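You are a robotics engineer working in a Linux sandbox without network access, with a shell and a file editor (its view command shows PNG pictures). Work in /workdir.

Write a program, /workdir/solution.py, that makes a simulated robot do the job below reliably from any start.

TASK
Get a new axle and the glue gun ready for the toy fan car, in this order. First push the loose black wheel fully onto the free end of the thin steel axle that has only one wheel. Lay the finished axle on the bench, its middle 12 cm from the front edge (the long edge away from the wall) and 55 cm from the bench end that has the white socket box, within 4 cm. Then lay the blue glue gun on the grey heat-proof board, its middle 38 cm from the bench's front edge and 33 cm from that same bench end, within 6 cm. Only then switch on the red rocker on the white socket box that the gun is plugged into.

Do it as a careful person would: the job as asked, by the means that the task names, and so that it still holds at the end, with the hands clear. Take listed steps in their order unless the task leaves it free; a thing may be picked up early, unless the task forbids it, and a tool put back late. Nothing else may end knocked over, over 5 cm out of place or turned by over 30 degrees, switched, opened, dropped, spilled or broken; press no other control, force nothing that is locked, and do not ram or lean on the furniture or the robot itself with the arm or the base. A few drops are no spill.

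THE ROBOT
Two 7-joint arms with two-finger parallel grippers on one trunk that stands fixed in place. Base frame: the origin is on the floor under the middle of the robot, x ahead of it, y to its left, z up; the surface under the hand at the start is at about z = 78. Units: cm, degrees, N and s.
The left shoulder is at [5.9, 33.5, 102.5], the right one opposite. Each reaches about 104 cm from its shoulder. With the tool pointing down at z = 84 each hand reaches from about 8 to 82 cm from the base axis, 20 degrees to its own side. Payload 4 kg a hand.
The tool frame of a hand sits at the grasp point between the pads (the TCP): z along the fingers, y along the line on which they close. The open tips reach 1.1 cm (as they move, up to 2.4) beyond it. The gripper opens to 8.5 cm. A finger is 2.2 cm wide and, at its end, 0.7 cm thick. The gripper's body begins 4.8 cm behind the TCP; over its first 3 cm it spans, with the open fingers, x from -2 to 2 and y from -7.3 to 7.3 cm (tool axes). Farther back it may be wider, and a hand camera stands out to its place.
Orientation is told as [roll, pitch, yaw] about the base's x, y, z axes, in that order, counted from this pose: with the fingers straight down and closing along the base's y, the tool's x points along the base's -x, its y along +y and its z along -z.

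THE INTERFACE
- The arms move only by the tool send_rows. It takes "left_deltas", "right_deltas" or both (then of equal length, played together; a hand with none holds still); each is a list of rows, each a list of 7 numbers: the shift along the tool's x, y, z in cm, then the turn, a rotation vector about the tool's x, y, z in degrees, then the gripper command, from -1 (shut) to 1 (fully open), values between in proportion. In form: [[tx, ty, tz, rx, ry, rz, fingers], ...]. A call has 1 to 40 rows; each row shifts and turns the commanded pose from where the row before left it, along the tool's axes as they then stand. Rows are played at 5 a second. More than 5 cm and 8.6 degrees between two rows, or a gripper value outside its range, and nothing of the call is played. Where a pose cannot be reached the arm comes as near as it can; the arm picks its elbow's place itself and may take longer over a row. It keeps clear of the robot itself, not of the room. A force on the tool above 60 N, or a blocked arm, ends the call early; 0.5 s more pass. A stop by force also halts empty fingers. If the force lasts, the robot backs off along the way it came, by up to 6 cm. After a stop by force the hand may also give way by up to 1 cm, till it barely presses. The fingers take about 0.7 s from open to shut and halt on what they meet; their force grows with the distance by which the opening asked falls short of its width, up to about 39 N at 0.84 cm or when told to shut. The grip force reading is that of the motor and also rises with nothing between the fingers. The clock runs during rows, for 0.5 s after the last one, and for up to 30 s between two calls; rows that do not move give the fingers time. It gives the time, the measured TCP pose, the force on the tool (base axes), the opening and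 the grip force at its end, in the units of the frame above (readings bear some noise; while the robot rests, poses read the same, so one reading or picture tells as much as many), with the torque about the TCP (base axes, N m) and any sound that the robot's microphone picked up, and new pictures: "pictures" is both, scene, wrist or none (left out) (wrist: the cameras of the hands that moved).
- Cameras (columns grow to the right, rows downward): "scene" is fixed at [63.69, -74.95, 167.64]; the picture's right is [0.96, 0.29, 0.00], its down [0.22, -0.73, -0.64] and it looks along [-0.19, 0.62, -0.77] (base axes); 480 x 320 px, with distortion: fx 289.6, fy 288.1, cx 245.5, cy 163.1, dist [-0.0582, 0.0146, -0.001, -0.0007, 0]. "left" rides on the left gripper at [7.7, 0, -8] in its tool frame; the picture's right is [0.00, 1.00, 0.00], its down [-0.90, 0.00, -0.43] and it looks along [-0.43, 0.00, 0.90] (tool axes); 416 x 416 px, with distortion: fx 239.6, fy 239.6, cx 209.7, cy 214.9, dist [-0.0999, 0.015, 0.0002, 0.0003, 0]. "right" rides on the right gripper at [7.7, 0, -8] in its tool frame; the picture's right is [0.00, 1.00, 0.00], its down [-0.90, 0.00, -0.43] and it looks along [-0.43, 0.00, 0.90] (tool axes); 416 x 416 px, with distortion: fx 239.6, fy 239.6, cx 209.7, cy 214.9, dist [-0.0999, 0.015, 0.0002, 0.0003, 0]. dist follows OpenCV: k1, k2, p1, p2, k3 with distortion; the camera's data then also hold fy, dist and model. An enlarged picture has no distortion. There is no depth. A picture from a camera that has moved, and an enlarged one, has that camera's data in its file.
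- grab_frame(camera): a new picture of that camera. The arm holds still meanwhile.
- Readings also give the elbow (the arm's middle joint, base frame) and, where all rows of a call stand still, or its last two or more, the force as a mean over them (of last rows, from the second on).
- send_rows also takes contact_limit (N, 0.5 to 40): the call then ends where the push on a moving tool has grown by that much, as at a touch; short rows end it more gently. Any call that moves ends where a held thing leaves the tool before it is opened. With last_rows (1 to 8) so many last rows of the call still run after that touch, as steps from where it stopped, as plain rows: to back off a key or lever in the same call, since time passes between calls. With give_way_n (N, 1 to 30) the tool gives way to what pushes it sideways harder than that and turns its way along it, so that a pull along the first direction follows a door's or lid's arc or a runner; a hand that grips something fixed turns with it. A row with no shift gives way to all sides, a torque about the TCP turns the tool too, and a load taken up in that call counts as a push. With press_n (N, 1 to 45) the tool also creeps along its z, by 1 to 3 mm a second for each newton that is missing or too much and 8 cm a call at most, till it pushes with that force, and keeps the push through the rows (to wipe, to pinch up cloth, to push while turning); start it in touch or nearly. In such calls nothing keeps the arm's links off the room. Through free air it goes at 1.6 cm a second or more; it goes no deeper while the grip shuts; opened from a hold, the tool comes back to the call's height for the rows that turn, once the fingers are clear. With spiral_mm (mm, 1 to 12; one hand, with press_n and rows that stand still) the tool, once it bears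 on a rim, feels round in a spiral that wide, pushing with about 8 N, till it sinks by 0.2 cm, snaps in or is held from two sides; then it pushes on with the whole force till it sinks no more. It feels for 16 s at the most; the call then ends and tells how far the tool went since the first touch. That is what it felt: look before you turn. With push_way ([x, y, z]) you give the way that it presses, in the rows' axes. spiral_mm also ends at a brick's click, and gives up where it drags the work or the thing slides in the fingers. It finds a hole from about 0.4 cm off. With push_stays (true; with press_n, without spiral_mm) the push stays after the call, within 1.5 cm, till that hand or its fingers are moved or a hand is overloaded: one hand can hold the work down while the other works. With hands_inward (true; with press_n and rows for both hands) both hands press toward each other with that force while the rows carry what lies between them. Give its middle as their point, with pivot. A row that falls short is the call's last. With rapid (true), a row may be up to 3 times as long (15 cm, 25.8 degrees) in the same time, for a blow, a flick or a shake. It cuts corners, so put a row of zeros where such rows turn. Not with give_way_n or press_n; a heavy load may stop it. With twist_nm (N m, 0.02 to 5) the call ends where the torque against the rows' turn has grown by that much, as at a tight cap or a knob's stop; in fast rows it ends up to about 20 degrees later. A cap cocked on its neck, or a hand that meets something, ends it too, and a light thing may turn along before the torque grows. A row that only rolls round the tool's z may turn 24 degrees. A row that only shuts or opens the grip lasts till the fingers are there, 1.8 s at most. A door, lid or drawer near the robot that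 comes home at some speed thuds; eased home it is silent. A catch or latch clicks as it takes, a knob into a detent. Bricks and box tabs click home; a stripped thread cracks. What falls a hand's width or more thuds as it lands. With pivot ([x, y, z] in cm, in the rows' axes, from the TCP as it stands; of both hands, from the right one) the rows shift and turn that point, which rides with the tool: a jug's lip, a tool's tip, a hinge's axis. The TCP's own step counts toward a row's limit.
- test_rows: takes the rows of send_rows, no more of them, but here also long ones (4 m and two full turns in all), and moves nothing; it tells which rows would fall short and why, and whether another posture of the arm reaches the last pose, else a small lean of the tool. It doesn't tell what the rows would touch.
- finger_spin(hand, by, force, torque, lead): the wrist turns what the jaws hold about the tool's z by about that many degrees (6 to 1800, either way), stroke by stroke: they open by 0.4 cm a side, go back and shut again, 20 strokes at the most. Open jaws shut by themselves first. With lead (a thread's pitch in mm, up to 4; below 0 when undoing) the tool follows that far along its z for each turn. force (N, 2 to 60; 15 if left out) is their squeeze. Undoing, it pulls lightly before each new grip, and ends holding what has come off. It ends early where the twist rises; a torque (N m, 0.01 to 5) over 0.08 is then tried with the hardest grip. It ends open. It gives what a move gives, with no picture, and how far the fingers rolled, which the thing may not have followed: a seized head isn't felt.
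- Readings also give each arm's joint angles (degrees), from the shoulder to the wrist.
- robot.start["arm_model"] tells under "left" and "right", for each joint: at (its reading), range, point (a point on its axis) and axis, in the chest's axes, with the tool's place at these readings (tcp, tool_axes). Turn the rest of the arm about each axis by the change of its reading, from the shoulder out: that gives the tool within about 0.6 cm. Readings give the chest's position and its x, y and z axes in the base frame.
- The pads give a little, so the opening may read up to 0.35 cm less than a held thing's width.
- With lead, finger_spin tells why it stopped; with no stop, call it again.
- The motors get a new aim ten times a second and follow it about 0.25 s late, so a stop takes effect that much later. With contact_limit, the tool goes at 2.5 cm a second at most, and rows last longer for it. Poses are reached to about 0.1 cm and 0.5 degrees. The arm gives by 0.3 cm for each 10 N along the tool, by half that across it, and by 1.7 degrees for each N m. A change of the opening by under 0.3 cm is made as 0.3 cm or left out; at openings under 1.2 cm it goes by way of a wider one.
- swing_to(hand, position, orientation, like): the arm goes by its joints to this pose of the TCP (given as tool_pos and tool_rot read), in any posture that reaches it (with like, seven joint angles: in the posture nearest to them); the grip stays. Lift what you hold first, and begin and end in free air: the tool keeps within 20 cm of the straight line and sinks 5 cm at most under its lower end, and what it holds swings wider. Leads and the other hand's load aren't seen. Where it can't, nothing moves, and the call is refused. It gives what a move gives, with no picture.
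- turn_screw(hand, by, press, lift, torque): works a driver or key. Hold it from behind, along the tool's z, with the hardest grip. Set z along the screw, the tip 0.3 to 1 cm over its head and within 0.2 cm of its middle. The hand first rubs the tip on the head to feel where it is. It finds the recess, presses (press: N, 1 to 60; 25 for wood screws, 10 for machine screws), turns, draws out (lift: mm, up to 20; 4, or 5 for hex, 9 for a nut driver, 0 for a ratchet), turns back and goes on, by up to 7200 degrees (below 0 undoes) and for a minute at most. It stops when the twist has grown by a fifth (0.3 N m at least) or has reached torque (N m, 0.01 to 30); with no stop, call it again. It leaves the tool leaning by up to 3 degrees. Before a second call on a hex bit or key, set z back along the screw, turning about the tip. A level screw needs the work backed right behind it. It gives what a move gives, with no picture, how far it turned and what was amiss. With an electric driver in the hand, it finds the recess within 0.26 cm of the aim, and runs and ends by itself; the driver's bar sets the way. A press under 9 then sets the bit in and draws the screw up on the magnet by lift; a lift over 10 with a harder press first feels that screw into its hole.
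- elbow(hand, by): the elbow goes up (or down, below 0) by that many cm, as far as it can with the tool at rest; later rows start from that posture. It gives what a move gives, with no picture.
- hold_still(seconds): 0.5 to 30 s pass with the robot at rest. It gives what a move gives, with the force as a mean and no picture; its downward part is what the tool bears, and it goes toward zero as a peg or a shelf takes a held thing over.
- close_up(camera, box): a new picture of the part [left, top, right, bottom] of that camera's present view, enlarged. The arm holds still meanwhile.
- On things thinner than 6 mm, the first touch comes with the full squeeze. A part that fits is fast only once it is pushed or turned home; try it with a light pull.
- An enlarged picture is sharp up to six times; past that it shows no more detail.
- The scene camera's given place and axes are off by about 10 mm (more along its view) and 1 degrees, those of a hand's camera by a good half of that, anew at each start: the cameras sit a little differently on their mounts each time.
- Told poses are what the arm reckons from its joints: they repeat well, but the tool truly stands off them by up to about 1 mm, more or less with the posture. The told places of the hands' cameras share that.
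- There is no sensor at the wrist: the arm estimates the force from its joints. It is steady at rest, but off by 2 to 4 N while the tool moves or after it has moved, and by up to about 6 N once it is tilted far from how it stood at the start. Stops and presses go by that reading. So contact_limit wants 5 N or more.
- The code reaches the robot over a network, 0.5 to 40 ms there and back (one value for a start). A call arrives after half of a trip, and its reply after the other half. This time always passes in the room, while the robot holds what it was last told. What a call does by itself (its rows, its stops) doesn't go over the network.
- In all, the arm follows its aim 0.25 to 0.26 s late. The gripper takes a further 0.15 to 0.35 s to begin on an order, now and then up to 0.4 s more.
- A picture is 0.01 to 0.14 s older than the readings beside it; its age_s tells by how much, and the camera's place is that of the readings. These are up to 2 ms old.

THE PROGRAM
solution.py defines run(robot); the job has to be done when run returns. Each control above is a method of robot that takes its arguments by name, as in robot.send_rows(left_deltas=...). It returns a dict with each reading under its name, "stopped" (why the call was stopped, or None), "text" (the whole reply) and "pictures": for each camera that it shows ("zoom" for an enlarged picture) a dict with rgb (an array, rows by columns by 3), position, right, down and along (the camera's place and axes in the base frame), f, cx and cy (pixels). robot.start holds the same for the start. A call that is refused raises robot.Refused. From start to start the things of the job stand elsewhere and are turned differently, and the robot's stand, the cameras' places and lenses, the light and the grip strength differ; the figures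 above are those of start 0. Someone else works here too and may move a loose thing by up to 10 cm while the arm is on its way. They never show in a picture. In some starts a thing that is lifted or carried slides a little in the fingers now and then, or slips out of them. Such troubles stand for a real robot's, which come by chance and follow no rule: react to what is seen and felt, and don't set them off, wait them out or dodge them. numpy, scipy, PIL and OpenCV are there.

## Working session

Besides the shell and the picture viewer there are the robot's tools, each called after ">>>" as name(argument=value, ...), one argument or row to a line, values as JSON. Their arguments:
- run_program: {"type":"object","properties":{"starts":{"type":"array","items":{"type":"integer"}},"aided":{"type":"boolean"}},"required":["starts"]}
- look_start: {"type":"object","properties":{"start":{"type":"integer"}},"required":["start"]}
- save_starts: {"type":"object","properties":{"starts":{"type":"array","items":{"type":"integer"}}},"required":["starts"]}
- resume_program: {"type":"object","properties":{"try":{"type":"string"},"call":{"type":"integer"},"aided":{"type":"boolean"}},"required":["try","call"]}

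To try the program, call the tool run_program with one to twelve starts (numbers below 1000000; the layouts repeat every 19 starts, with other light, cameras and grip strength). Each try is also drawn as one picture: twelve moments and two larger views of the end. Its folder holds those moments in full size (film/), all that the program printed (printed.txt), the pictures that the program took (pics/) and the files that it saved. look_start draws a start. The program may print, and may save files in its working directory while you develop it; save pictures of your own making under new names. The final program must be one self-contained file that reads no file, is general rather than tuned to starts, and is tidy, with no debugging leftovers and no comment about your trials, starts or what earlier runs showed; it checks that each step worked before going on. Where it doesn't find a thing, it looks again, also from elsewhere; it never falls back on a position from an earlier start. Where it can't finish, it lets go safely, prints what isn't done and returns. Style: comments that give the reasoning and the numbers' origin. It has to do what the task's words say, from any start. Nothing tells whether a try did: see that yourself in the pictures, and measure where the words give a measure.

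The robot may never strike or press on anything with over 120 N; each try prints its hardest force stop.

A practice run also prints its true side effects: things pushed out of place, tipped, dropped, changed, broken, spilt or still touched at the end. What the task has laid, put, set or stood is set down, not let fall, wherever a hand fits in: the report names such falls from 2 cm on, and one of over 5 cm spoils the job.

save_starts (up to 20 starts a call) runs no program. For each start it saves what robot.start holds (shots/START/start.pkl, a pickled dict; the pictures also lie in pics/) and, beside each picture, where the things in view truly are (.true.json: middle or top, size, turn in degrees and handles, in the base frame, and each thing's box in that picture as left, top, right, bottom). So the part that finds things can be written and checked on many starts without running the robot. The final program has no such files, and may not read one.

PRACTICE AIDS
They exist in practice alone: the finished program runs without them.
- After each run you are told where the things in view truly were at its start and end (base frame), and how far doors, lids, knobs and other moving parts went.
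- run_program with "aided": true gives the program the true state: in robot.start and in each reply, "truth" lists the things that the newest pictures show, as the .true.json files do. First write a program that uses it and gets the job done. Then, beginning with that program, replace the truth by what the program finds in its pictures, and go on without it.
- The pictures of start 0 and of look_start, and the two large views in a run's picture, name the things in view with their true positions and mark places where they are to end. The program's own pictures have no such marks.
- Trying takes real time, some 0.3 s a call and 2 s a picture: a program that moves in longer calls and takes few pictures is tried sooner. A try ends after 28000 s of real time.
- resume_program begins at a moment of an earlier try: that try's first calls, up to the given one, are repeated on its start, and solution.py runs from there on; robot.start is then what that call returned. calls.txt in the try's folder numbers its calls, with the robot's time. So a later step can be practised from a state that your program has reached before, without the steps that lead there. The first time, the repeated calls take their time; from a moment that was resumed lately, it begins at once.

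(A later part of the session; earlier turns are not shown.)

>>> run_program(
  starts=[114,115,116,117,118,127,128,129,130,131,132,133],
)

```text
start 114: the program ran to its end; ended at 391 s after 195 calls; force stops 0; side effects: none; picture: runs/019_start114/film.png
truly, at the start (base frame, cm): big wheel set middle [34.8, 5.0, 79.8], turned -90.0 degrees; bench front strip top [34.0, -35.0, 78.0], turned -90.0 degrees; hot glue gun middle [75.0, -30.2, 79.3], turned -39.0 degrees; grey heat-proof board top [59.0, 7.0, 78.0], turned -90.0 degrees; red socket switch middle [64.4, 25.0, 81.3], turned to -11.0 degrees (shut -11.0, open 11.0); black and grey motor wire middle [57.8, -34.9, 82.8]; wired switch rocker middle [57.6, -28.0, 79.3], turned to -12.0 degrees (shut -12.0, open 12.0); big pull-off wheel middle [29.0, -7.0, 78.5], turned -90.0 degrees; wired rocker switch middle [57.7, -28.2, 78.7], turned -151.0 degrees; battery clip middle [55.2, -35.1, 80.6], turned -139.0 degrees; red motor wire middle [58.7, -33.4, 81.0]; front car wheels middle [55.4, -36.3, 79.4], turned to -0.1 degrees (shut 0.0, open 360.0); fan car middle [57.4, -38.3, 82.0], turned -139.0 degrees; lolly stick offcut middle [52.5, 18.0, 78.1], turned -40.0 degrees; rear car wheels middle [58.4, -38.9, 79.8], turned to -0.1 degrees (shut 0.0, open 360.0); pink car propeller middle [61.0, -40.9, 83.1], turned to -0.0 degrees (shut 0.0, open 360.0)
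truly, at the end (base frame, cm): big wheel set middle [32.9, -14.6, 79.8], turned 179.0 degrees; bench front strip top [34.0, -35.0, 78.0], turned -90.0 degrees; hot glue gun middle [59.0, 7.3, 79.3], turned -42.0 degrees; grey heat-proof board top [59.0, 7.0, 78.0], turned -90.0 degrees; red socket switch middle [64.4, 25.0, 81.3], turned to 10.8 degrees (shut -11.0, open 11.0); big pull-off wheel middle [32.9, -18.0, 79.8], turned 180.0 degrees; battery clip middle [55.2, -35.1, 80.6], turned -139.0 degrees; black and grey motor wire middle [57.8, -34.9, 82.8]; lolly stick offcut middle [52.2, 32.9, 78.2], turned -70.0 degrees; offcut tin middle [53.5, 31.0, 79.4], turned -84.0 degrees; fan car middle [57.4, -38.3, 82.0], turned -139.0 degrees; front car wheels middle [55.4, -36.3, 79.4], turned to -0.1 degrees (shut 0.0, open 360.0); lolly stick offcut middle [54.5, 29.4, 78.2], turned -120.0 degrees; lolly stick offcut middle [55.0, 32.4, 78.2], turned -85.0 degrees; red motor wire middle [58.7, -33.4, 81.0]; wired switch rocker middle [57.6, -28.0, 79.3], turned to -12.0 degrees (shut -12.0, open 12.0)
truly, parts that move: red socket switch turns from -11 (shut) to 11 (open) degrees: -11 at the start, -11 to 10.8 on the way, 10.8 at the end; wired switch rocker turns from -12 (shut) to 12 (open) degrees: -12 at the start, -12 to -12 on the way, -12 at the end; front car wheels turns from 0 (shut) to 360 (open) degrees: -0.1 at the start, -0.1 to -0.1 on the way, -0.1 at the end; rear car wheels turns from 0 (shut) to 360 (open) degrees: -0.1 at the start, -0.1 to -0.1 on the way, -0.1 at the end; pink car propeller turns from 0 (shut) to 360 (open) degrees: -0 at the start, -0 to -0 on the way, -0 at the end; loaded glue stick slides from 0 (shut) to 74 (open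) mm: 0 at the start, 0 to 0 on the way, 0 at the end; glue gun trigger turns from 0 (shut) to 26 (open) degrees: -0 at the start, -0 to -0 on the way, -0 at the end; glue gun wire stand turns from -18 (shut) to 50 (open) degrees: 0 at the start, -0.1 to 0 on the way, -0.1 at the end

start 115: the program ran to its end; ended at 321 s after 148 calls; force stops 0; side effects: none; picture: runs/019_start115/film.png
truly, at the start (base frame, cm): big wheel set middle [34.8, 5.0, 79.8], turned -90.0 degrees; bench front strip top [34.0, -35.0, 78.0], turned -90.0 degrees; hot glue gun middle [78.1, -25.7, 79.3], turned 91.0 degrees; grey heat-proof board top [59.0, 7.0, 78.0], turned -90.0 degrees; red socket switch middle [64.4, 25.0, 81.3], turned to -11.0 degrees (shut -11.0, open 11.0); black and grey motor wire middle [57.8, -34.9, 82.8]; wired switch rocker middle [57.6, -28.0, 79.3], turned to -12.0 degrees (shut -12.0, open 12.0); battery clip middle [55.2, -35.1, 80.6], turned -139.0 degrees; big pull-off wheel middle [29.0, -7.0, 78.5], turned -90.0 degrees; wired rocker switch middle [57.7, -28.2, 78.7], turned -151.0 degrees; red motor wire middle [58.7, -33.4, 81.0]; fan car middle [57.4, -38.3, 82.0], turned -139.0 degrees; front car wheels middle [55.4, -36.3, 79.4], turned to -0.1 degrees (shut 0.0, open 360.0); pink car propeller middle [61.0, -40.9, 83.1], turned to -0.0 degrees (shut 0.0, open 360.0); rear car wheels middle [58.4, -38.9, 79.8], turned to -0.1 degrees (shut 0.0, open 360.0); lolly stick offcut middle [52.5, 18.0, 78.1], turned -40.0 degrees
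truly, at the end (base frame, cm): big wheel set middle [33.3, -14.5, 79.8], turned -179.0 degrees; bench front strip top [34.0, -35.0, 78.0], turned -90.0 degrees; hot glue gun middle [59.1, 7.5, 79.3], turned 91.0 degrees; grey heat-proof board top [59.0, 7.0, 78.0], turned -90.0 degrees; red socket switch middle [64.4, 25.0, 81.3], turned to 10.8 degrees (shut -11.0, open 11.0); big pull-off wheel middle [33.3, -17.9, 79.8], turned -179.0 degrees; lolly stick offcut middle [52.2, 32.9, 78.2], turned -70.0 degrees; battery clip middle [55.2, -35.1, 80.6], turned -139.0 degrees; black and grey motor wire middle [57.8, -34.9, 82.8]; offcut tin middle [53.5, 31.0, 79.4], turned -84.0 degrees; fan car middle [57.4, -38.3, 82.0], turned -139.0 degrees; front car wheels middle [55.4, -36.3, 79.4], turned to -0.1 degrees (shut 0.0, open 360.0); lolly stick offcut middle [54.5, 29.4, 78.2], turned -120.0 degrees; lolly stick offcut middle [55.0, 32.4, 78.2], turned -85.0 degrees; red motor wire middle [58.7, -33.4, 81.0]; wired switch rocker middle [57.6, -28.0, 79.3], turned to -12.0 degrees (shut -12.0, open 12.0)
truly, parts that move: red socket switch turns from -11 (shut) to 11 (open) degrees: -11 at the start, -11 to 10.8 on the way, 10.8 at the end; wired switch rocker turns from -12 (shut) to 12 (open) degrees: -12 at the start, -12 to -12 on the way, -12 at the end; front car wheels turns from 0 (shut) to 360 (open) degrees: -0.1 at the start, -0.1 to -0.1 on the way, -0.1 at the end; pink car propeller turns from 0 (shut) to 360 (open) degrees: -0 at the start, -0 to -0 on the way, -0 at the end; rear car wheels turns from 0 (shut) to 360 (open) degrees: -0.1 at the start, -0.1 to -0.1 on the way, -0.1 at the end; glue gun wire stand turns from -18 (shut) to 50 (open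) degrees: 0 at the start, 0 to 0.1 on the way, 0.1 at the end; glue gun trigger turns from 0 (shut) to 26 (open) degrees: -0 at the start, -0 to -0 on the way, -0 at the end; loaded glue stick slides from 0 (shut) to 74 (open) mm: 0 at the start, 0 to 0 on the way, 0 at the end

start 116: the program ran to its end; ended at 303 s after 161 calls; force stops 0; side effects: none; picture: runs/019_start116/film.png
truly, at the start (base frame, cm): big wheel set middle [34.8, 10.0, 79.8], turned -90.0 degrees; bench front strip top [34.0, -30.0, 78.0], turned -90.0 degrees; hot glue gun middle [77.6, -12.8, 79.3], turned -171.0 degrees; grey heat-proof board top [59.0, 12.0, 78.0], turned -90.0 degrees; red socket switch middle [64.4, 30.0, 81.3], turned to -11.0 degrees (shut -11.0, open 11.0); offcut tin middle [53.5, 36.0, 79.4], turned -84.0 degrees; lolly stick offcut middle [52.2, 37.9, 78.2], turned -70.0 degrees; lolly stick offcut middle [55.0, 37.4, 78.2], turned -85.0 degrees; lolly stick offcut middle [54.5, 34.4, 78.2], turned -120.0 degrees; black and grey motor wire middle [57.8, -29.9, 82.8]; wired switch rocker middle [57.6, -23.0, 79.3], turned to -12.0 degrees (shut -12.0, open 12.0); lolly stick offcut middle [52.5, 23.0, 78.1], turned -40.0 degrees; glue gun plug middle [72.0, 29.3, 82.4], turned 0.0 degrees; wired rocker switch middle [57.7, -23.2, 78.7], turned -151.0 degrees; battery clip middle [55.2, -30.1, 80.6], turned -139.0 degrees; red motor wire middle [58.7, -28.4, 81.0]
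truly, at the end (base frame, cm): big wheel set middle [32.9, -9.1, 79.8], turned -179.0 degrees; bench front strip top [34.0, -30.0, 78.0], turned -90.0 degrees; hot glue gun middle [77.6, -12.8, 79.3], turned -171.0 degrees; grey heat-proof board top [59.0, 12.0, 78.0], turned -90.0 degrees; red socket switch middle [64.4, 30.0, 81.3], turned to -11.0 degrees (shut -11.0, open 11.0); big pull-off wheel middle [32.9, -12.7, 79.8], turned -167.0 degrees; battery clip middle [55.2, -30.1, 80.6], turned -139.0 degrees; black and grey motor wire middle [57.8, -29.9, 82.8]; lolly stick middle [35.0, -50.0, 78.1], turned -90.0 degrees; fan car middle [57.4, -33.3, 82.0], turned -139.0 degrees; lolly stick middle [40.0, -50.0, 78.1], turned -90.0 degrees; offcut tin middle [53.5, 36.0, 79.4], turned -84.0 degrees; lolly stick offcut middle [52.2, 37.9, 78.2], turned -70.0 degrees; front car wheels middle [55.4, -31.3, 79.4], turned to -0.1 degrees (shut 0.0, open 360.0); red motor wire middle [58.7, -28.4, 81.0]; pink car propeller middle [61.0, -35.9, 83.1], turned to -0.0 degrees (shut 0.0, open 360.0)
truly, parts that move: red socket switch turns from -11 (shut) to 11 (open) degrees: -11 at the start, -11 to -11 on the way, -11 at the end; wired switch rocker turns from -12 (shut) to 12 (open) degrees: -12 at the start, -12 to -12 on the way, -12 at the end; front car wheels turns from 0 (shut) to 360 (open) degrees: -0.1 at the start, -0.1 to -0.1 on the way, -0.1 at the end; pink car propeller turns from 0 (shut) to 360 (open) degrees: -0 at the start, -0 to -0 on the way, -0 at the end; rear car wheels turns from 0 (shut) to 360 (open) degrees: -0.1 at the start, -0.1 to -0.1 on the way, -0.1 at the end; glue gun wire stand turns from -18 (shut) to 50 (open) degrees: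 0 at the start, 0 to 0 on the way, 0 at the end
Stopped, because a wheel could not be picked up. Not done: lay the axle at its place; lay the glue gun on the board; switch the socket on.

start 117: the program ran to its end; ended at 317 s after 173 calls; force stops 0; side effects: none; picture: runs/019_start117/film.png
truly, at the start (base frame, cm): big wheel set middle [39.8, 10.0, 79.8], turned -90.0 degrees; bench front strip top [39.0, -30.0, 78.0], turned -90.0 degrees; hot glue gun middle [77.0, -19.9, 79.3], turned 179.0 degrees; grey heat-proof board top [64.0, 12.0, 78.0], turned -90.0 degrees; red socket switch middle [69.4, 30.0, 81.3], turned to -11.0 degrees (shut -11.0, open 11.0); lolly stick offcut middle [57.5, 23.0, 78.1], turned -40.0 degrees; big pull-off wheel middle [34.0, -2.0, 78.5], turned -90.0 degrees; offcut tin middle [58.5, 36.0, 79.4], turned -84.0 degrees; lolly stick offcut middle [59.5, 34.4, 78.2], turned -120.0 degrees; lolly stick offcut middle [57.2, 37.9, 78.2], turned -70.0 degrees; wired switch rocker middle [62.6, -23.0, 79.3], turned to -12.0 degrees (shut -12.0, open 12.0); lolly stick offcut middle [60.0, 37.4, 78.2], turned -85.0 degrees; wired rocker switch middle [62.7, -23.2, 78.7], turned -151.0 degrees; battery clip middle [60.2, -30.1, 80.6], turned -139.0 degrees; red motor wire middle [63.7, -28.4, 81.0]; front car wheels middle [60.4, -31.3, 79.4], turned to -0.1 degrees (shut 0.0, open 360.0)
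truly, at the end (base frame, cm): big wheel set middle [37.8, -9.6, 79.8], turned -180.0 degrees; bench front strip top [39.0, -30.0, 78.0], turned -90.0 degrees; hot glue gun middle [77.0, -19.9, 79.3], turned 179.0 degrees; grey heat-proof board top [64.0, 12.0, 78.0], turned -90.0 degrees; red socket switch middle [69.4, 30.0, 81.3], turned to -11.0 degrees (shut -11.0, open 11.0); big pull-off wheel middle [37.9, -13.0, 79.8], turned 0.0 degrees; lolly stick middle [40.0, -50.0, 78.1], turned -90.0 degrees; lolly stick middle [45.0, -50.0, 78.1], turned -90.0 degrees; battery clip middle [60.2, -30.1, 80.6], turned -139.0 degrees; lolly stick offcut middle [57.2, 37.9, 78.2], turned -70.0 degrees; offcut tin middle [58.5, 36.0, 79.4], turned -84.0 degrees; black and grey motor wire middle [62.8, -29.9, 82.8]; front car wheels middle [60.4, -31.3, 79.4], turned to -0.1 degrees (shut 0.0, open 360.0); fan car middle [62.4, -33.3, 82.0], turned -139.0 degrees; lolly stick offcut middle [57.5, 23.0, 78.1], turned -40.0 degrees; lolly stick offcut middle [59.5, 34.4, 78.2], turned -120.0 degrees
truly, parts that move: red socket switch turns from -11 (shut) to 11 (open) degrees: -11 at the start, -11 to -11 on the way, -11 at the end; wired switch rocker turns from -12 (shut) to 12 (open) degrees: -12 at the start, -12 to -12 on the way, -12 at the end; front car wheels turns from 0 (shut) to 360 (open) degrees: -0.1 at the start, -0.1 to -0.1 on the way, -0.1 at the end; rear car wheels turns from 0 (shut) to 360 (open) degrees: -0.1 at the start, -0.1 to -0.1 on the way, -0.1 at the end; pink car propeller turns from 0 (shut) to 360 (open) degrees: -0 at the start, -0 to -0 on the way, -0 at the end; glue gun wire stand turns from -18 (shut) to 50 (open) degrees: 0 at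 the start, 0 to 0 on the way, 0 at the end
Stopped, because a wheel could not be picked up. Not done: lay the axle at its place; lay the glue gun on the board; switch the socket on.

start 118: the program ran to its end; ended at 298 s after 137 calls; force stops 0; side effects: none; picture: runs/019_start118/film.png
truly, at the start (base frame, cm): big wheel set middle [34.8, 0.0, 79.8], turned -90.0 degrees; bench front strip top [34.0, -40.0, 78.0], turned -90.0 degrees; hot glue gun middle [79.4, -25.2, 79.3], turned 154.0 degrees; grey heat-proof board top [59.0, 2.0, 78.0], turned -90.0 degrees; red socket switch middle [64.4, 20.0, 81.3], turned to -11.0 degrees (shut -11.0, open 11.0); big pull-off wheel middle [29.0, -12.0, 78.5], turned -90.0 degrees; wired switch rocker middle [57.6, -33.0, 79.3], turned to -12.0 degrees (shut -12.0, open 12.0); lolly stick offcut middle [52.5, 13.0, 78.1], turned -40.0 degrees; wired rocker switch middle [57.7, -33.2, 78.7], turned -151.0 degrees; offcut tin middle [53.5, 26.0, 79.4], turned -84.0 degrees; battery clip middle [55.3, -40.1, 80.6], turned -139.0 degrees; lolly stick offcut middle [54.5, 24.5, 78.2], turned -120.0 degrees; red motor wire middle [58.7, -38.3, 81.0]; lolly stick offcut middle [52.2, 28.0, 78.2], turned -70.0 degrees; lolly stick offcut middle [55.0, 27.5, 78.2], turned -85.0 degrees; front car wheels middle [55.4, -41.3, 79.4], turned to -0.1 degrees (shut 0.0, open 360.0)
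truly, at the end (base frame, cm): big wheel set middle [33.0, -19.3, 79.8], turned -180.0 degrees; bench front strip top [34.0, -40.0, 78.0], turned -90.0 degrees; hot glue gun middle [59.2, 2.2, 79.3], turned 153.0 degrees; grey heat-proof board top [59.0, 2.0, 78.0], turned -90.0 degrees; red socket switch middle [64.4, 20.0, 81.3], turned to 10.9 degrees (shut -11.0, open 11.0); big pull-off wheel middle [33.0, -22.8, 79.8], turned 0.0 degrees; lolly stick offcut middle [52.2, 28.0, 78.2], turned -70.0 degrees; battery clip middle [55.3, -40.1, 80.6], turned -139.0 degrees; offcut tin middle [53.5, 26.0, 79.4], turned -84.0 degrees; lolly stick offcut middle [55.0, 27.5, 78.2], turned -85.0 degrees; front car wheels middle [55.4, -41.3, 79.4], turned to -0.1 degrees (shut 0.0, open 360.0); lolly stick offcut middle [54.5, 24.5, 78.2], turned -120.0 degrees; fan car middle [57.4, -43.3, 82.0], turned -139.0 degrees; wired switch rocker middle [57.6, -33.0, 79.3], turned to -12.0 degrees (shut -12.0, open 12.0); wired rocker switch middle [57.7, -33.2, 78.7], turned -151.0 degrees; rear car wheels middle [58.4, -43.9, 79.8], turned to -0.1 degrees (shut 0.0, open 360.0)
truly, parts that move: red socket switch turns from -11 (shut) to 11 (open) degrees: -11 at the start, -11 to 10.9 on the way, 10.9 at the end; wired switch rocker turns from -12 (shut) to 12 (open) degrees: -12 at the start, -12 to -12 on the way, -12 at the end; front car wheels turns from 0 (shut) to 360 (open) degrees: -0.1 at the start, -0.1 to -0.1 on the way, -0.1 at the end; rear car wheels turns from 0 (shut) to 360 (open) degrees: -0.1 at the start, -0.1 to -0.1 on the way, -0.1 at the end; pink car propeller turns from 0 (shut) to 360 (open) degrees: -0 at the start, -0 to -0 on the way, -0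 at the end; glue gun wire stand turns from -18 (shut) to 50 (open) degrees: 0 at the start, 0 to 2.4 on the way, 2.4 at the end; glue gun trigger turns from 0 (shut) to 26 (open) degrees: -0 at the start, -0 to -0 on the way, -0 at the end; loaded glue stick slides from 0 (shut) to 74 (open) mm: 0 at the start, 0 to 0 on the way, 0 at the end

start 127: the program ran to its end; ended at 340 s after 156 calls; force stops 0; side effects: none; picture: runs/019_start127/film.png
truly, at the start (base frame, cm): big wheel set middle [39.8, 5.0, 79.8], turned -90.0 degrees; bench front strip top [39.0, -35.0, 78.0], turned -90.0 degrees; hot glue gun middle [83.1, -21.3, 79.3], turned 114.0 degrees; grey heat-proof board top [64.0, 7.0, 78.0], turned -90.0 degrees; red socket switch middle [69.4, 25.0, 81.3], turned to -11.0 degrees (shut -11.0, open 11.0); big pull-off wheel middle [34.0, -7.0, 78.5], turned -90.0 degrees; lolly stick offcut middle [57.5, 18.0, 78.1], turned -40.0 degrees; offcut tin middle [58.5, 31.0, 79.4], turned -84.0 degrees; battery clip middle [60.2, -35.1, 80.6], turned -139.0 degrees; lolly stick offcut middle [59.5, 29.4, 78.2], turned -120.0 degrees; lolly stick offcut middle [57.2, 32.9, 78.2], turned -70.0 degrees; wired switch rocker middle [62.6, -28.0, 79.3], turned to -12.0 degrees (shut -12.0, open 12.0); wired rocker switch middle [62.7, -28.2, 78.7], turned -151.0 degrees; red motor wire middle [63.7, -33.4, 81.0]; lolly stick offcut middle [60.0, 32.4, 78.2], turned -85.0 degrees; fan car middle [62.4, -38.3, 82.0], turned -139.0 degrees
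truly, at the end (base frame, cm): big wheel set middle [37.8, -14.6, 79.8], turned -180.0 degrees; bench front strip top [39.0, -35.0, 78.0], turned -90.0 degrees; hot glue gun middle [63.8, 6.8, 79.3], turned 109.0 degrees; grey heat-proof board top [64.0, 7.0, 78.0], turned -90.0 degrees; red socket switch middle [69.4, 25.0, 81.3], turned to 10.8 degrees (shut -11.0, open 11.0); big pull-off wheel middle [37.8, -18.1, 79.8], turned -180.0 degrees; lolly stick offcut middle [57.2, 32.9, 78.2], turned -70.0 degrees; battery clip middle [60.2, -35.1, 80.6], turned -139.0 degrees; offcut tin middle [58.5, 31.0, 79.4], turned -84.0 degrees; lolly stick middle [40.0, -55.0, 78.1], turned -90.0 degrees; black and grey motor wire middle [62.8, -34.9, 82.8]; front car wheels middle [60.4, -36.3, 79.4], turned to -0.1 degrees (shut 0.0, open 360.0); lolly stick middle [45.0, -55.0, 78.1], turned -90.0 degrees; lolly stick offcut middle [59.5, 29.4, 78.2], turned -120.0 degrees; fan car middle [62.4, -38.3, 82.0], turned -139.0 degrees; lolly stick offcut middle [60.0, 32.4, 78.2], turned -85.0 degrees
truly, parts that move: red socket switch turns from -11 (shut) to 11 (open) degrees: -11 at the start, -11 to 10.8 on the way, 10.8 at the end; wired switch rocker turns from -12 (shut) to 12 (open) degrees: -12 at the start, -12 to -12 on the way, -12 at the end; front car wheels turns from 0 (shut) to 360 (open) degrees: -0.1 at the start, -0.1 to -0.1 on the way, -0.1 at the end; rear car wheels turns from 0 (shut) to 360 (open) degrees: -0.1 at the start, -0.1 to -0.1 on the way, -0.1 at the end; pink car propeller turns from 0 (shut) to 360 (open) degrees: -0 at the start, -0 to -0 on the way, -0 at the end; glue gun wire stand turns from -18 (shut) to 50 (open) degrees: 0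 at the start, 0 to 0.7 on the way, 0.7 at the end; glue gun trigger turns from 0 (shut) to 26 (open) degrees: -0 at the start, -0 to -0 on the way, -0 at the end; loaded glue stick slides from 0 (shut) to 74 (open) mm: 0 at the start, 0 to 0 on the way, 0 at the end

start 128: the program ran to its end; ended at 303 s after 138 calls; force stops 0; side effects: none; picture: runs/019_start128/film.png
truly, at the start (base frame, cm): big wheel set middle [34.8, 5.0, 79.8], turned -90.0 degrees; bench front strip top [34.0, -35.0, 78.0], turned -90.0 degrees; hot glue gun middle [72.2, -18.6, 79.3], turned 82.0 degrees; grey heat-proof board top [59.0, 7.0, 78.0], turned -90.0 degrees; red socket switch middle [64.4, 25.0, 81.3], turned to -11.0 degrees (shut -11.0, open 11.0); lolly stick offcut middle [52.5, 18.0, 78.1], turned -40.0 degrees; offcut tin middle [53.5, 31.0, 79.4], turned -84.0 degrees; big pull-off wheel middle [29.0, -7.0, 78.5], turned -90.0 degrees; lolly stick offcut middle [54.5, 29.4, 78.2], turned -120.0 degrees; wired switch rocker middle [57.6, -28.0, 79.3], turned to -12.0 degrees (shut -12.0, open 12.0); lolly stick offcut middle [52.2, 32.9, 78.2], turned -70.0 degrees; wired rocker switch middle [57.7, -28.2, 78.7], turned -151.0 degrees; lolly stick offcut middle [55.0, 32.4, 78.2], turned -85.0 degrees; battery clip middle [55.2, -35.1, 80.6], turned -139.0 degrees; red motor wire middle [58.7, -33.4, 81.0]; fan car middle [57.4, -38.3, 82.0], turned -139.0 degrees
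truly, at the end (base frame, cm): big wheel set middle [32.8, -14.5, 79.8], turned 179.0 degrees; bench front strip top [34.0, -35.0, 78.0], turned -90.0 degrees; hot glue gun middle [58.9, 7.2, 79.3], turned 82.0 degrees; grey heat-proof board top [59.0, 7.0, 78.0], turned -90.0 degrees; red socket switch middle [64.4, 25.0, 81.3], turned to 10.8 degrees (shut -11.0, open 11.0); big pull-off wheel middle [32.7, -17.9, 79.8], turned 180.0 degrees; battery clip middle [55.2, -35.1, 80.6], turned -139.0 degrees; black and grey motor wire middle [57.8, -34.9, 82.8]; lolly stick offcut middle [52.2, 32.9, 78.2], turned -70.0 degrees; offcut tin middle [53.5, 31.0, 79.4], turned -84.0 degrees; fan car middle [57.4, -38.3, 82.0], turned -139.0 degrees; front car wheels middle [55.4, -36.3, 79.4], turned to -0.1 degrees (shut 0.0, open 360.0); lolly stick offcut middle [54.5, 29.4, 78.2], turned -120.0 degrees; lolly stick offcut middle [55.0, 32.4, 78.2], turned -85.0 degrees; red motor wire middle [58.7, -33.4, 81.0]; wired switch rocker middle [57.6, -28.0, 79.3], turned to -12.0 degrees (shut -12.0, open 12.0)
truly, parts that move: red socket switch turns from -11 (shut) to 11 (open) degrees: -11 at the start, -11 to 10.8 on the way, 10.8 at the end; wired switch rocker turns from -12 (shut) to 12 (open) degrees: -12 at the start, -12 to -12 on the way, -12 at the end; front car wheels turns from 0 (shut) to 360 (open) degrees: -0.1 at the start, -0.1 to -0.1 on the way, -0.1 at the end; pink car propeller turns from 0 (shut) to 360 (open) degrees: -0 at the start, -0 to -0 on the way, -0 at the end; rear car wheels turns from 0 (shut) to 360 (open) degrees: -0.1 at the start, -0.1 to -0.1 on the way, -0.1 at the end; glue gun trigger turns from 0 (shut) to 26 (open) degrees: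 -0 at the start, -0 to -0 on the way, -0 at the end; glue gun wire stand turns from -18 (shut) to 50 (open) degrees: 0 at the start, 0 to 0 on the way, 0 at the end; loaded glue stick slides from 0 (shut) to 74 (open) mm: 0 at the start, 0 to 0 on the way, -0 at the end

start 129: the program ran to its end; ended at 291 s after 138 calls; force stops 0; side effects: none; picture: runs/019_start129/film.png
truly, at the start (base frame, cm): big wheel set middle [34.8, 5.0, 79.8], turned -90.0 degrees; bench front strip top [34.0, -35.0, 78.0], turned -90.0 degrees; hot glue gun middle [78.8, -19.7, 79.3], turned -154.0 degrees; grey heat-proof board top [59.0, 7.0, 78.0], turned -90.0 degrees; red socket switch middle [64.4, 25.0, 81.3], turned to -11.0 degrees (shut -11.0, open 11.0); lolly stick offcut middle [52.5, 18.0, 78.1], turned -40.0 degrees; big pull-off wheel middle [29.0, -7.0, 78.5], turned -90.0 degrees; offcut tin middle [53.5, 31.0, 79.4], turned -84.0 degrees; lolly stick offcut middle [52.2, 32.9, 78.2], turned -70.0 degrees; lolly stick offcut middle [54.5, 29.4, 78.2], turned -120.0 degrees; lolly stick offcut middle [55.0, 32.4, 78.2], turned -85.0 degrees; wired switch rocker middle [57.6, -28.0, 79.3], turned to -12.0 degrees (shut -12.0, open 12.0); wired rocker switch middle [57.7, -28.2, 78.7], turned -151.0 degrees; red motor wire middle [58.7, -33.4, 81.0]; battery clip middle [55.2, -35.1, 80.6], turned -139.0 degrees; fan car middle [57.4, -38.3, 82.0], turned -139.0 degrees
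truly, at the end (base frame, cm): big wheel set middle [33.1, -14.6, 79.8], turned -180.0 degrees; bench front strip top [34.0, -35.0, 78.0], turned -90.0 degrees; hot glue gun middle [58.8, 7.4, 79.3], turned -154.0 degrees; grey heat-proof board top [59.0, 7.0, 78.0], turned -90.0 degrees; red socket switch middle [64.4, 25.0, 81.3], turned to 10.8 degrees (shut -11.0, open 11.0); big pull-off wheel middle [33.1, -18.0, 79.8], turned -180.0 degrees; battery clip middle [55.2, -35.1, 80.6], turned -139.0 degrees; black and grey motor wire middle [57.8, -34.9, 82.8]; lolly stick offcut middle [52.2, 32.9, 78.2], turned -70.0 degrees; offcut tin middle [53.5, 31.0, 79.4], turned -84.0 degrees; fan car middle [57.4, -38.3, 82.0], turned -139.0 degrees; front car wheels middle [55.4, -36.3, 79.4], turned to -0.1 degrees (shut 0.0, open 360.0); lolly stick offcut middle [54.5, 29.4, 78.2], turned -120.0 degrees; lolly stick offcut middle [55.0, 32.4, 78.2], turned -85.0 degrees; red motor wire middle [58.7, -33.4, 81.0]; wired switch rocker middle [57.6, -28.0, 79.3], turned to -12.0 degrees (shut -12.0, open 12.0)
truly, parts that move: red socket switch turns from -11 (shut) to 11 (open) degrees: -11 at the start, -11 to 10.8 on the way, 10.8 at the end; wired switch rocker turns from -12 (shut) to 12 (open) degrees: -12 at the start, -12 to -12 on the way, -12 at the end; front car wheels turns from 0 (shut) to 360 (open) degrees: -0.1 at the start, -0.1 to -0.1 on the way, -0.1 at the end; pink car propeller turns from 0 (shut) to 360 (open) degrees: -0 at the start, -0 to -0 on the way, -0 at the end; rear car wheels turns from 0 (shut) to 360 (open) degrees: -0.1 at the start, -0.1 to -0.1 on the way, -0.1 at the end; glue gun wire stand turns from -18 (shut) to 50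 (open) degrees: 0 at the start, 0 to 2.4 on the way, 2.4 at the end; glue gun trigger turns from 0 (shut) to 26 (open) degrees: -0 at the start, -0 to -0 on the way, -0 at the end; loaded glue stick slides from 0 (shut) to 74 (open) mm: 0 at the start, 0 to 0 on the way, 0 at the end

start 130: the program ran to its end; ended at 429 s after 245 calls; force stops 0; side effects: none; picture: runs/019_start130/film.png
truly, at the start (base frame, cm): big wheel set middle [34.8, 5.0, 79.8], turned -90.0 degrees; bench front strip top [34.0, -35.0, 78.0], turned -90.0 degrees; hot glue gun middle [73.5, -18.5, 79.3], turned -165.0 degrees; grey heat-proof board top [59.0, 7.0, 78.0], turned -90.0 degrees; red socket switch middle [64.4, 25.0, 81.3], turned to -11.0 degrees (shut -11.0, open 11.0); offcut tin middle [53.5, 31.0, 79.4], turned -84.0 degrees; lolly stick offcut middle [52.5, 18.0, 78.1], turned -40.0 degrees; big pull-off wheel middle [29.0, -7.0, 78.5], turned -90.0 degrees; lolly stick offcut middle [52.2, 32.9, 78.2], turned -70.0 degrees; lolly stick offcut middle [54.5, 29.4, 78.2], turned -120.0 degrees; lolly stick offcut middle [55.0, 32.4, 78.2], turned -85.0 degrees
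truly, at the end (base frame, cm): big wheel set middle [32.9, -14.3, 79.8], turned 180.0 degrees; bench front strip top [34.0, -35.0, 78.0], turned -90.0 degrees; hot glue gun middle [73.5, -18.5, 79.3], turned -165.0 degrees; grey heat-proof board top [59.0, 7.0, 78.0], turned -90.0 degrees; red socket switch middle [64.4, 25.0, 81.3], turned to -11.0 degrees (shut -11.0, open 11.0); big pull-off wheel middle [32.9, -17.8, 79.8], turned -1.0 degrees; battery clip middle [55.2, -35.1, 80.6], turned -139.0 degrees; lolly stick offcut middle [52.2, 32.9, 78.2], turned -70.0 degrees; black and grey motor wire middle [57.8, -34.9, 82.8]; offcut tin middle [53.5, 31.0, 79.4], turned -84.0 degrees; fan car middle [57.4, -38.3, 82.0], turned -139.0 degrees; front car wheels middle [55.4, -36.3, 79.4], turned to -0.1 degrees (shut 0.0, open 360.0); lolly stick offcut middle [55.0, 32.4, 78.2], turned -85.0 degrees; red motor wire middle [58.7, -33.4, 81.0]; wired switch rocker middle [57.6, -28.0, 79.3], turned to -12.0 degrees (shut -12.0, open 12.0); lolly stick middle [35.0, -55.0, 78.1], turned -90.0 degrees
truly, parts that move: red socket switch turns from -11 (shut) to 11 (open) degrees: -11 at the start, -11 to -11 on the way, -11 at the end; front car wheels turns from 0 (shut) to 360 (open) degrees: -0.1 at the start, -0.1 to -0.1 on the way, -0.1 at the end; wired switch rocker turns from -12 (shut) to 12 (open) degrees: -12 at the start, -12 to -12 on the way, -12 at the end; pink car propeller turns from 0 (shut) to 360 (open) degrees: -0 at the start, -0 to -0 on the way, -0 at the end; rear car wheels turns from 0 (shut) to 360 (open) degrees: -0.1 at the start, -0.1 to -0.1 on the way, -0.1 at the end; glue gun wire stand turns from -18 (shut) to 50 (open) degrees: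 0 at the start, 0 to 0 on the way, 0 at the end; glue gun trigger turns from 0 (shut) to 26 (open) degrees: -0 at the start, -0 to -0 on the way, -0 at the end
Stopped, because a wheel could not be picked up. Not done: lay the axle at its place; lay the glue gun on the board; switch the socket on.

start 131: the program ran to its end; ended at 316 s after 147 calls; force stops 0; side effects: none; picture: runs/019_start131/film.png
truly, at the start (base frame, cm): big wheel set middle [39.8, 10.0, 79.8], turned -90.0 degrees; bench front strip top [39.0, -30.0, 78.0], turned -90.0 degrees; hot glue gun middle [79.1, -14.2, 79.3], turned -133.0 degrees; grey heat-proof board top [64.0, 12.0, 78.0], turned -90.0 degrees; red socket switch middle [69.4, 30.0, 81.3], turned to -11.0 degrees (shut -11.0, open 11.0); lolly stick offcut middle [57.5, 23.0, 78.1], turned -40.0 degrees; offcut tin middle [58.5, 36.0, 79.4], turned -84.0 degrees; lolly stick offcut middle [57.2, 37.9, 78.2], turned -70.0 degrees; lolly stick offcut middle [59.5, 34.4, 78.2], turned -120.0 degrees; big pull-off wheel middle [34.0, -2.0, 78.5], turned -90.0 degrees; lolly stick offcut middle [60.0, 37.4, 78.2], turned -85.0 degrees
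truly, at the end (base frame, cm): big wheel set middle [37.9, -9.4, 79.8], turned -179.0 degrees; bench front strip top [39.0, -30.0, 78.0], turned -90.0 degrees; hot glue gun middle [63.7, 11.8, 79.4], turned 57.0 degrees; grey heat-proof board top [64.0, 12.0, 78.0], turned -90.0 degrees; red socket switch middle [69.4, 30.0, 81.3], turned to 10.8 degrees (shut -11.0, open 11.0); big pull-off wheel middle [37.9, -12.8, 79.8], turned -2.0 degrees; lolly stick middle [40.0, -50.0, 78.1], turned -90.0 degrees; lolly stick middle [45.0, -50.0, 78.1], turned -90.0 degrees; battery clip middle [60.2, -30.1, 80.6], turned -139.0 degrees; lolly stick offcut middle [57.2, 37.9, 78.2], turned -70.0 degrees; offcut tin middle [58.5, 36.0, 79.4], turned -84.0 degrees; black and grey motor wire middle [62.8, -29.9, 82.8]; front car wheels middle [60.4, -31.3, 79.4], turned to -0.1 degrees (shut 0.0, open 360.0); fan car middle [62.4, -33.3, 82.0], turned -139.0 degrees; lolly stick offcut middle [57.5, 23.0, 78.1], turned -40.0 degrees; lolly stick offcut middle [59.5, 34.4, 78.2], turned -120.0 degrees
truly, parts that move: red socket switch turns from -11 (shut) to 11 (open) degrees: -11 at the start, -11 to 10.8 on the way, 10.8 at the end; front car wheels turns from 0 (shut) to 360 (open) degrees: -0.1 at the start, -0.1 to -0.1 on the way, -0.1 at the end; rear car wheels turns from 0 (shut) to 360 (open) degrees: -0.1 at the start, -0.1 to -0.1 on the way, -0.1 at the end; pink car propeller turns from 0 (shut) to 360 (open) degrees: -0 at the start, -0 to -0 on the way, -0 at the end; wired switch rocker turns from -12 (shut) to 12 (open) degrees: -12 at the start, -12 to -12 on the way, -12 at the end; glue gun wire stand turns from -18 (shut) to 50 (open) degrees: 0 at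 the start, 0 to 1.6 on the way, 1.6 at the end; glue gun trigger turns from 0 (shut) to 26 (open) degrees: -0 at the start, -0 to -0 on the way, -0 at the end; loaded glue stick slides from 0 (shut) to 74 (open) mm: 0 at the start, 0 to 0 on the way, 0 at the end

start 132: the program ran to its end; ended at 303 s after 137 calls; force stops 0; side effects: none; picture: runs/019_start132/film.png
truly, at the start (base frame, cm): big wheel set middle [34.8, 10.0, 79.8], turned -90.0 degrees; bench front strip top [34.0, -30.0, 78.0], turned -90.0 degrees; hot glue gun middle [81.9, -16.8, 79.3], turned -67.0 degrees; grey heat-proof board top [59.0, 12.0, 78.0], turned -90.0 degrees; red socket switch middle [64.4, 30.0, 81.3], turned to -11.0 degrees (shut -11.0, open 11.0); offcut tin middle [53.5, 36.0, 79.4], turned -84.0 degrees; lolly stick offcut middle [52.5, 23.0, 78.1], turned -40.0 degrees; lolly stick offcut middle [54.5, 34.5, 78.2], turned -120.0 degrees; lolly stick offcut middle [52.2, 38.0, 78.2], turned -70.0 degrees; lolly stick offcut middle [55.0, 37.5, 78.2], turned -85.0 degrees; glue gun plug middle [72.0, 29.3, 82.4], turned 0.0 degrees; big pull-off wheel middle [29.0, -2.0, 78.5], turned -90.0 degrees; wired switch rocker middle [57.6, -23.0, 79.3], turned to -12.0 degrees (shut -12.0, open 12.0)
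truly, at the end (base frame, cm): big wheel set middle [33.0, -9.5, 79.8], turned -179.0 degrees; bench front strip top [34.0, -30.0, 78.0], turned -90.0 degrees; hot glue gun middle [58.8, 12.0, 79.3], turned -70.0 degrees; grey heat-proof board top [59.0, 12.0, 78.0], turned -90.0 degrees; red socket switch middle [64.4, 30.0, 81.3], turned to 11.0 degrees (shut -11.0, open 11.0); big pull-off wheel middle [33.1, -13.0, 79.8], turned -178.0 degrees; battery clip middle [55.3, -30.1, 80.6], turned -139.0 degrees; black and grey motor wire middle [57.8, -29.9, 82.8]; lolly stick middle [35.0, -50.0, 78.1], turned -90.0 degrees; offcut tin middle [53.5, 36.0, 79.4], turned -84.0 degrees; lolly stick middle [40.0, -50.0, 78.1], turned -90.0 degrees; fan car middle [57.4, -33.3, 82.0], turned -139.0 degrees; lolly stick offcut middle [52.2, 38.0, 78.2], turned -70.0 degrees; front car wheels middle [55.4, -31.3, 79.4], turned to -0.1 degrees (shut 0.0, open 360.0); lolly stick offcut middle [54.5, 34.5, 78.2], turned -120.0 degrees; lolly stick offcut middle [52.5, 23.0, 78.1], turned -40.0 degrees
truly, parts that move: red socket switch turns from -11 (shut) to 11 (open) degrees: -11 at the start, -11 to 11 on the way, 11 at the end; wired switch rocker turns from -12 (shut) to 12 (open) degrees: -12 at the start, -12 to -12 on the way, -12 at the end; front car wheels turns from 0 (shut) to 360 (open) degrees: -0.1 at the start, -0.1 to -0.1 on the way, -0.1 at the end; pink car propeller turns from 0 (shut) to 360 (open) degrees: -0 at the start, -0 to -0 on the way, -0 at the end; rear car wheels turns from 0 (shut) to 360 (open) degrees: -0.1 at the start, -0.1 to -0.1 on the way, -0.1 at the end; loaded glue stick slides from 0 (shut) to 74 (open) mm: 0 at the start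, 0 to 0 on the way, 0 at the end; glue gun trigger turns from 0 (shut) to 26 (open) degrees: -0 at the start, -0 to -0 on the way, -0 at the end; glue gun wire stand turns from -18 (shut) to 50 (open) degrees: 0 at the start, -0.1 to 0 on the way, 0 at the end

start 133: the program ran to its end; ended at 302 s after 161 calls; force stops 0; side effects: none; picture: runs/019_start133/film.png
truly, at the start (base frame, cm): big wheel set middle [34.8, 5.0, 79.8], turned -90.0 degrees; bench front strip top [34.0, -35.0, 78.0], turned -90.0 degrees; hot glue gun middle [75.0, -30.2, 79.3], turned -39.0 degrees; grey heat-proof board top [59.0, 7.0, 78.0], turned -90.0 degrees; red socket switch middle [64.4, 25.0, 81.3], turned to -11.0 degrees (shut -11.0, open 11.0); big pull-off wheel middle [29.0, -7.0, 78.5], turned -90.0 degrees; lolly stick offcut middle [52.5, 18.0, 78.1], turned -40.0 degrees; wired switch rocker middle [57.6, -28.0, 79.3], turned to -12.0 degrees (shut -12.0, open 12.0); offcut tin middle [53.5, 31.0, 79.4], turned -84.0 degrees; wired rocker switch middle [57.7, -28.2, 78.7], turned -151.0 degrees; lolly stick offcut middle [54.5, 29.4, 78.2], turned -120.0 degrees; lolly stick offcut middle [52.2, 32.9, 78.2], turned -70.0 degrees; battery clip middle [55.2, -35.1, 80.6], turned -139.0 degrees; red motor wire middle [58.7, -33.4, 81.0]; lolly stick offcut middle [55.0, 32.4, 78.2], turned -85.0 degrees; fan car middle [57.4, -38.3, 82.0], turned -139.0 degrees
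truly, at the end (base frame, cm): big wheel set middle [33.2, -14.5, 79.8], turned 179.0 degrees; bench front strip top [34.0, -35.0, 78.0], turned -90.0 degrees; hot glue gun middle [75.0, -30.2, 79.3], turned -39.0 degrees; grey heat-proof board top [59.0, 7.0, 78.0], turned -90.0 degrees; red socket switch middle [64.4, 25.0, 81.3], turned to -11.0 degrees (shut -11.0, open 11.0); big pull-off wheel middle [33.1, -17.9, 79.8], turned -8.0 degrees; battery clip middle [55.2, -35.1, 80.6], turned -139.0 degrees; black and grey motor wire middle [57.8, -34.9, 82.8]; lolly stick offcut middle [52.2, 32.9, 78.2], turned -70.0 degrees; offcut tin middle [53.5, 31.0, 79.4], turned -84.0 degrees; fan car middle [57.4, -38.3, 82.0], turned -139.0 degrees; front car wheels middle [55.4, -36.3, 79.4], turned to -0.1 degrees (shut 0.0, open 360.0); lolly stick offcut middle [55.0, 32.4, 78.2], turned -85.0 degrees; red motor wire middle [58.7, -33.4, 81.0]; wired switch rocker middle [57.6, -28.0, 79.3], turned to -12.0 degrees (shut -12.0, open 12.0); lolly stick middle [35.0, -55.0, 78.1], turned -90.0 degrees
truly, parts that move: red socket switch turns from -11 (shut) to 11 (open) degrees: -11 at the start, -11 to -11 on the way, -11 at the end; wired switch rocker turns from -12 (shut) to 12 (open) degrees: -12 at the start, -12 to -12 on the way, -12 at the end; front car wheels turns from 0 (shut) to 360 (open) degrees: -0.1 at the start, -0.1 to -0.1 on the way, -0.1 at the end; pink car propeller turns from 0 (shut) to 360 (open) degrees: -0 at the start, -0 to -0 on the way, -0 at the end; rear car wheels turns from 0 (shut) to 360 (open) degrees: -0.1 at the start, -0.1 to -0.1 on the way, -0.1 at the end; loaded glue stick slides from 0 (shut) to 74 (open) mm: 0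 at the start, 0 to 0 on the way, 0 at the end
Stopped, because a wheel could not be picked up. Not done: lay the axle at its place; lay the glue gun on the board; switch the socket on.
```

```bash
cd /workdir && ls && ls runs | tail -20 && cat dev/brief.sh && wc -l dev/p*.py
```

```text
dev
dev_bak_ctx2
pics
runs
shots
solution.py
start0
016_start3
017_start0
018_start101
018_start102
018_start103
018_start105
018_start106
018_start107
019_start114
019_start115
019_start116
019_start117
019_start118
019_start127
019_start128
019_start129
019_start130
019_start131
019_start132
019_start133
#!/bin/bash
for d in "$@"; do echo "== $d $(cat $d/printed.txt | head -3)"; grep -vE ' pic | step |  rub |rim score|gun fit|seen: hole|mount|the force on the tool changed by as much as was asked; the commanded pose now lies on the row.s line, as far along as the tool got"\]$' $d/log.txt | sed -E 's/([0-9]\.[0-9]{2})[0-9]+/\1/g; s/stopped in row.*/STOP/; s/ +/ /g' | cut -c1-170; done
   74 dev/p0_head.py
  128 dev/p1_view.py
  116 dev/p2_arm.py
  314 dev/p3_find.py
  205 dev/p4_join.py
  350 dev/p5_job.py
 1187 total
```

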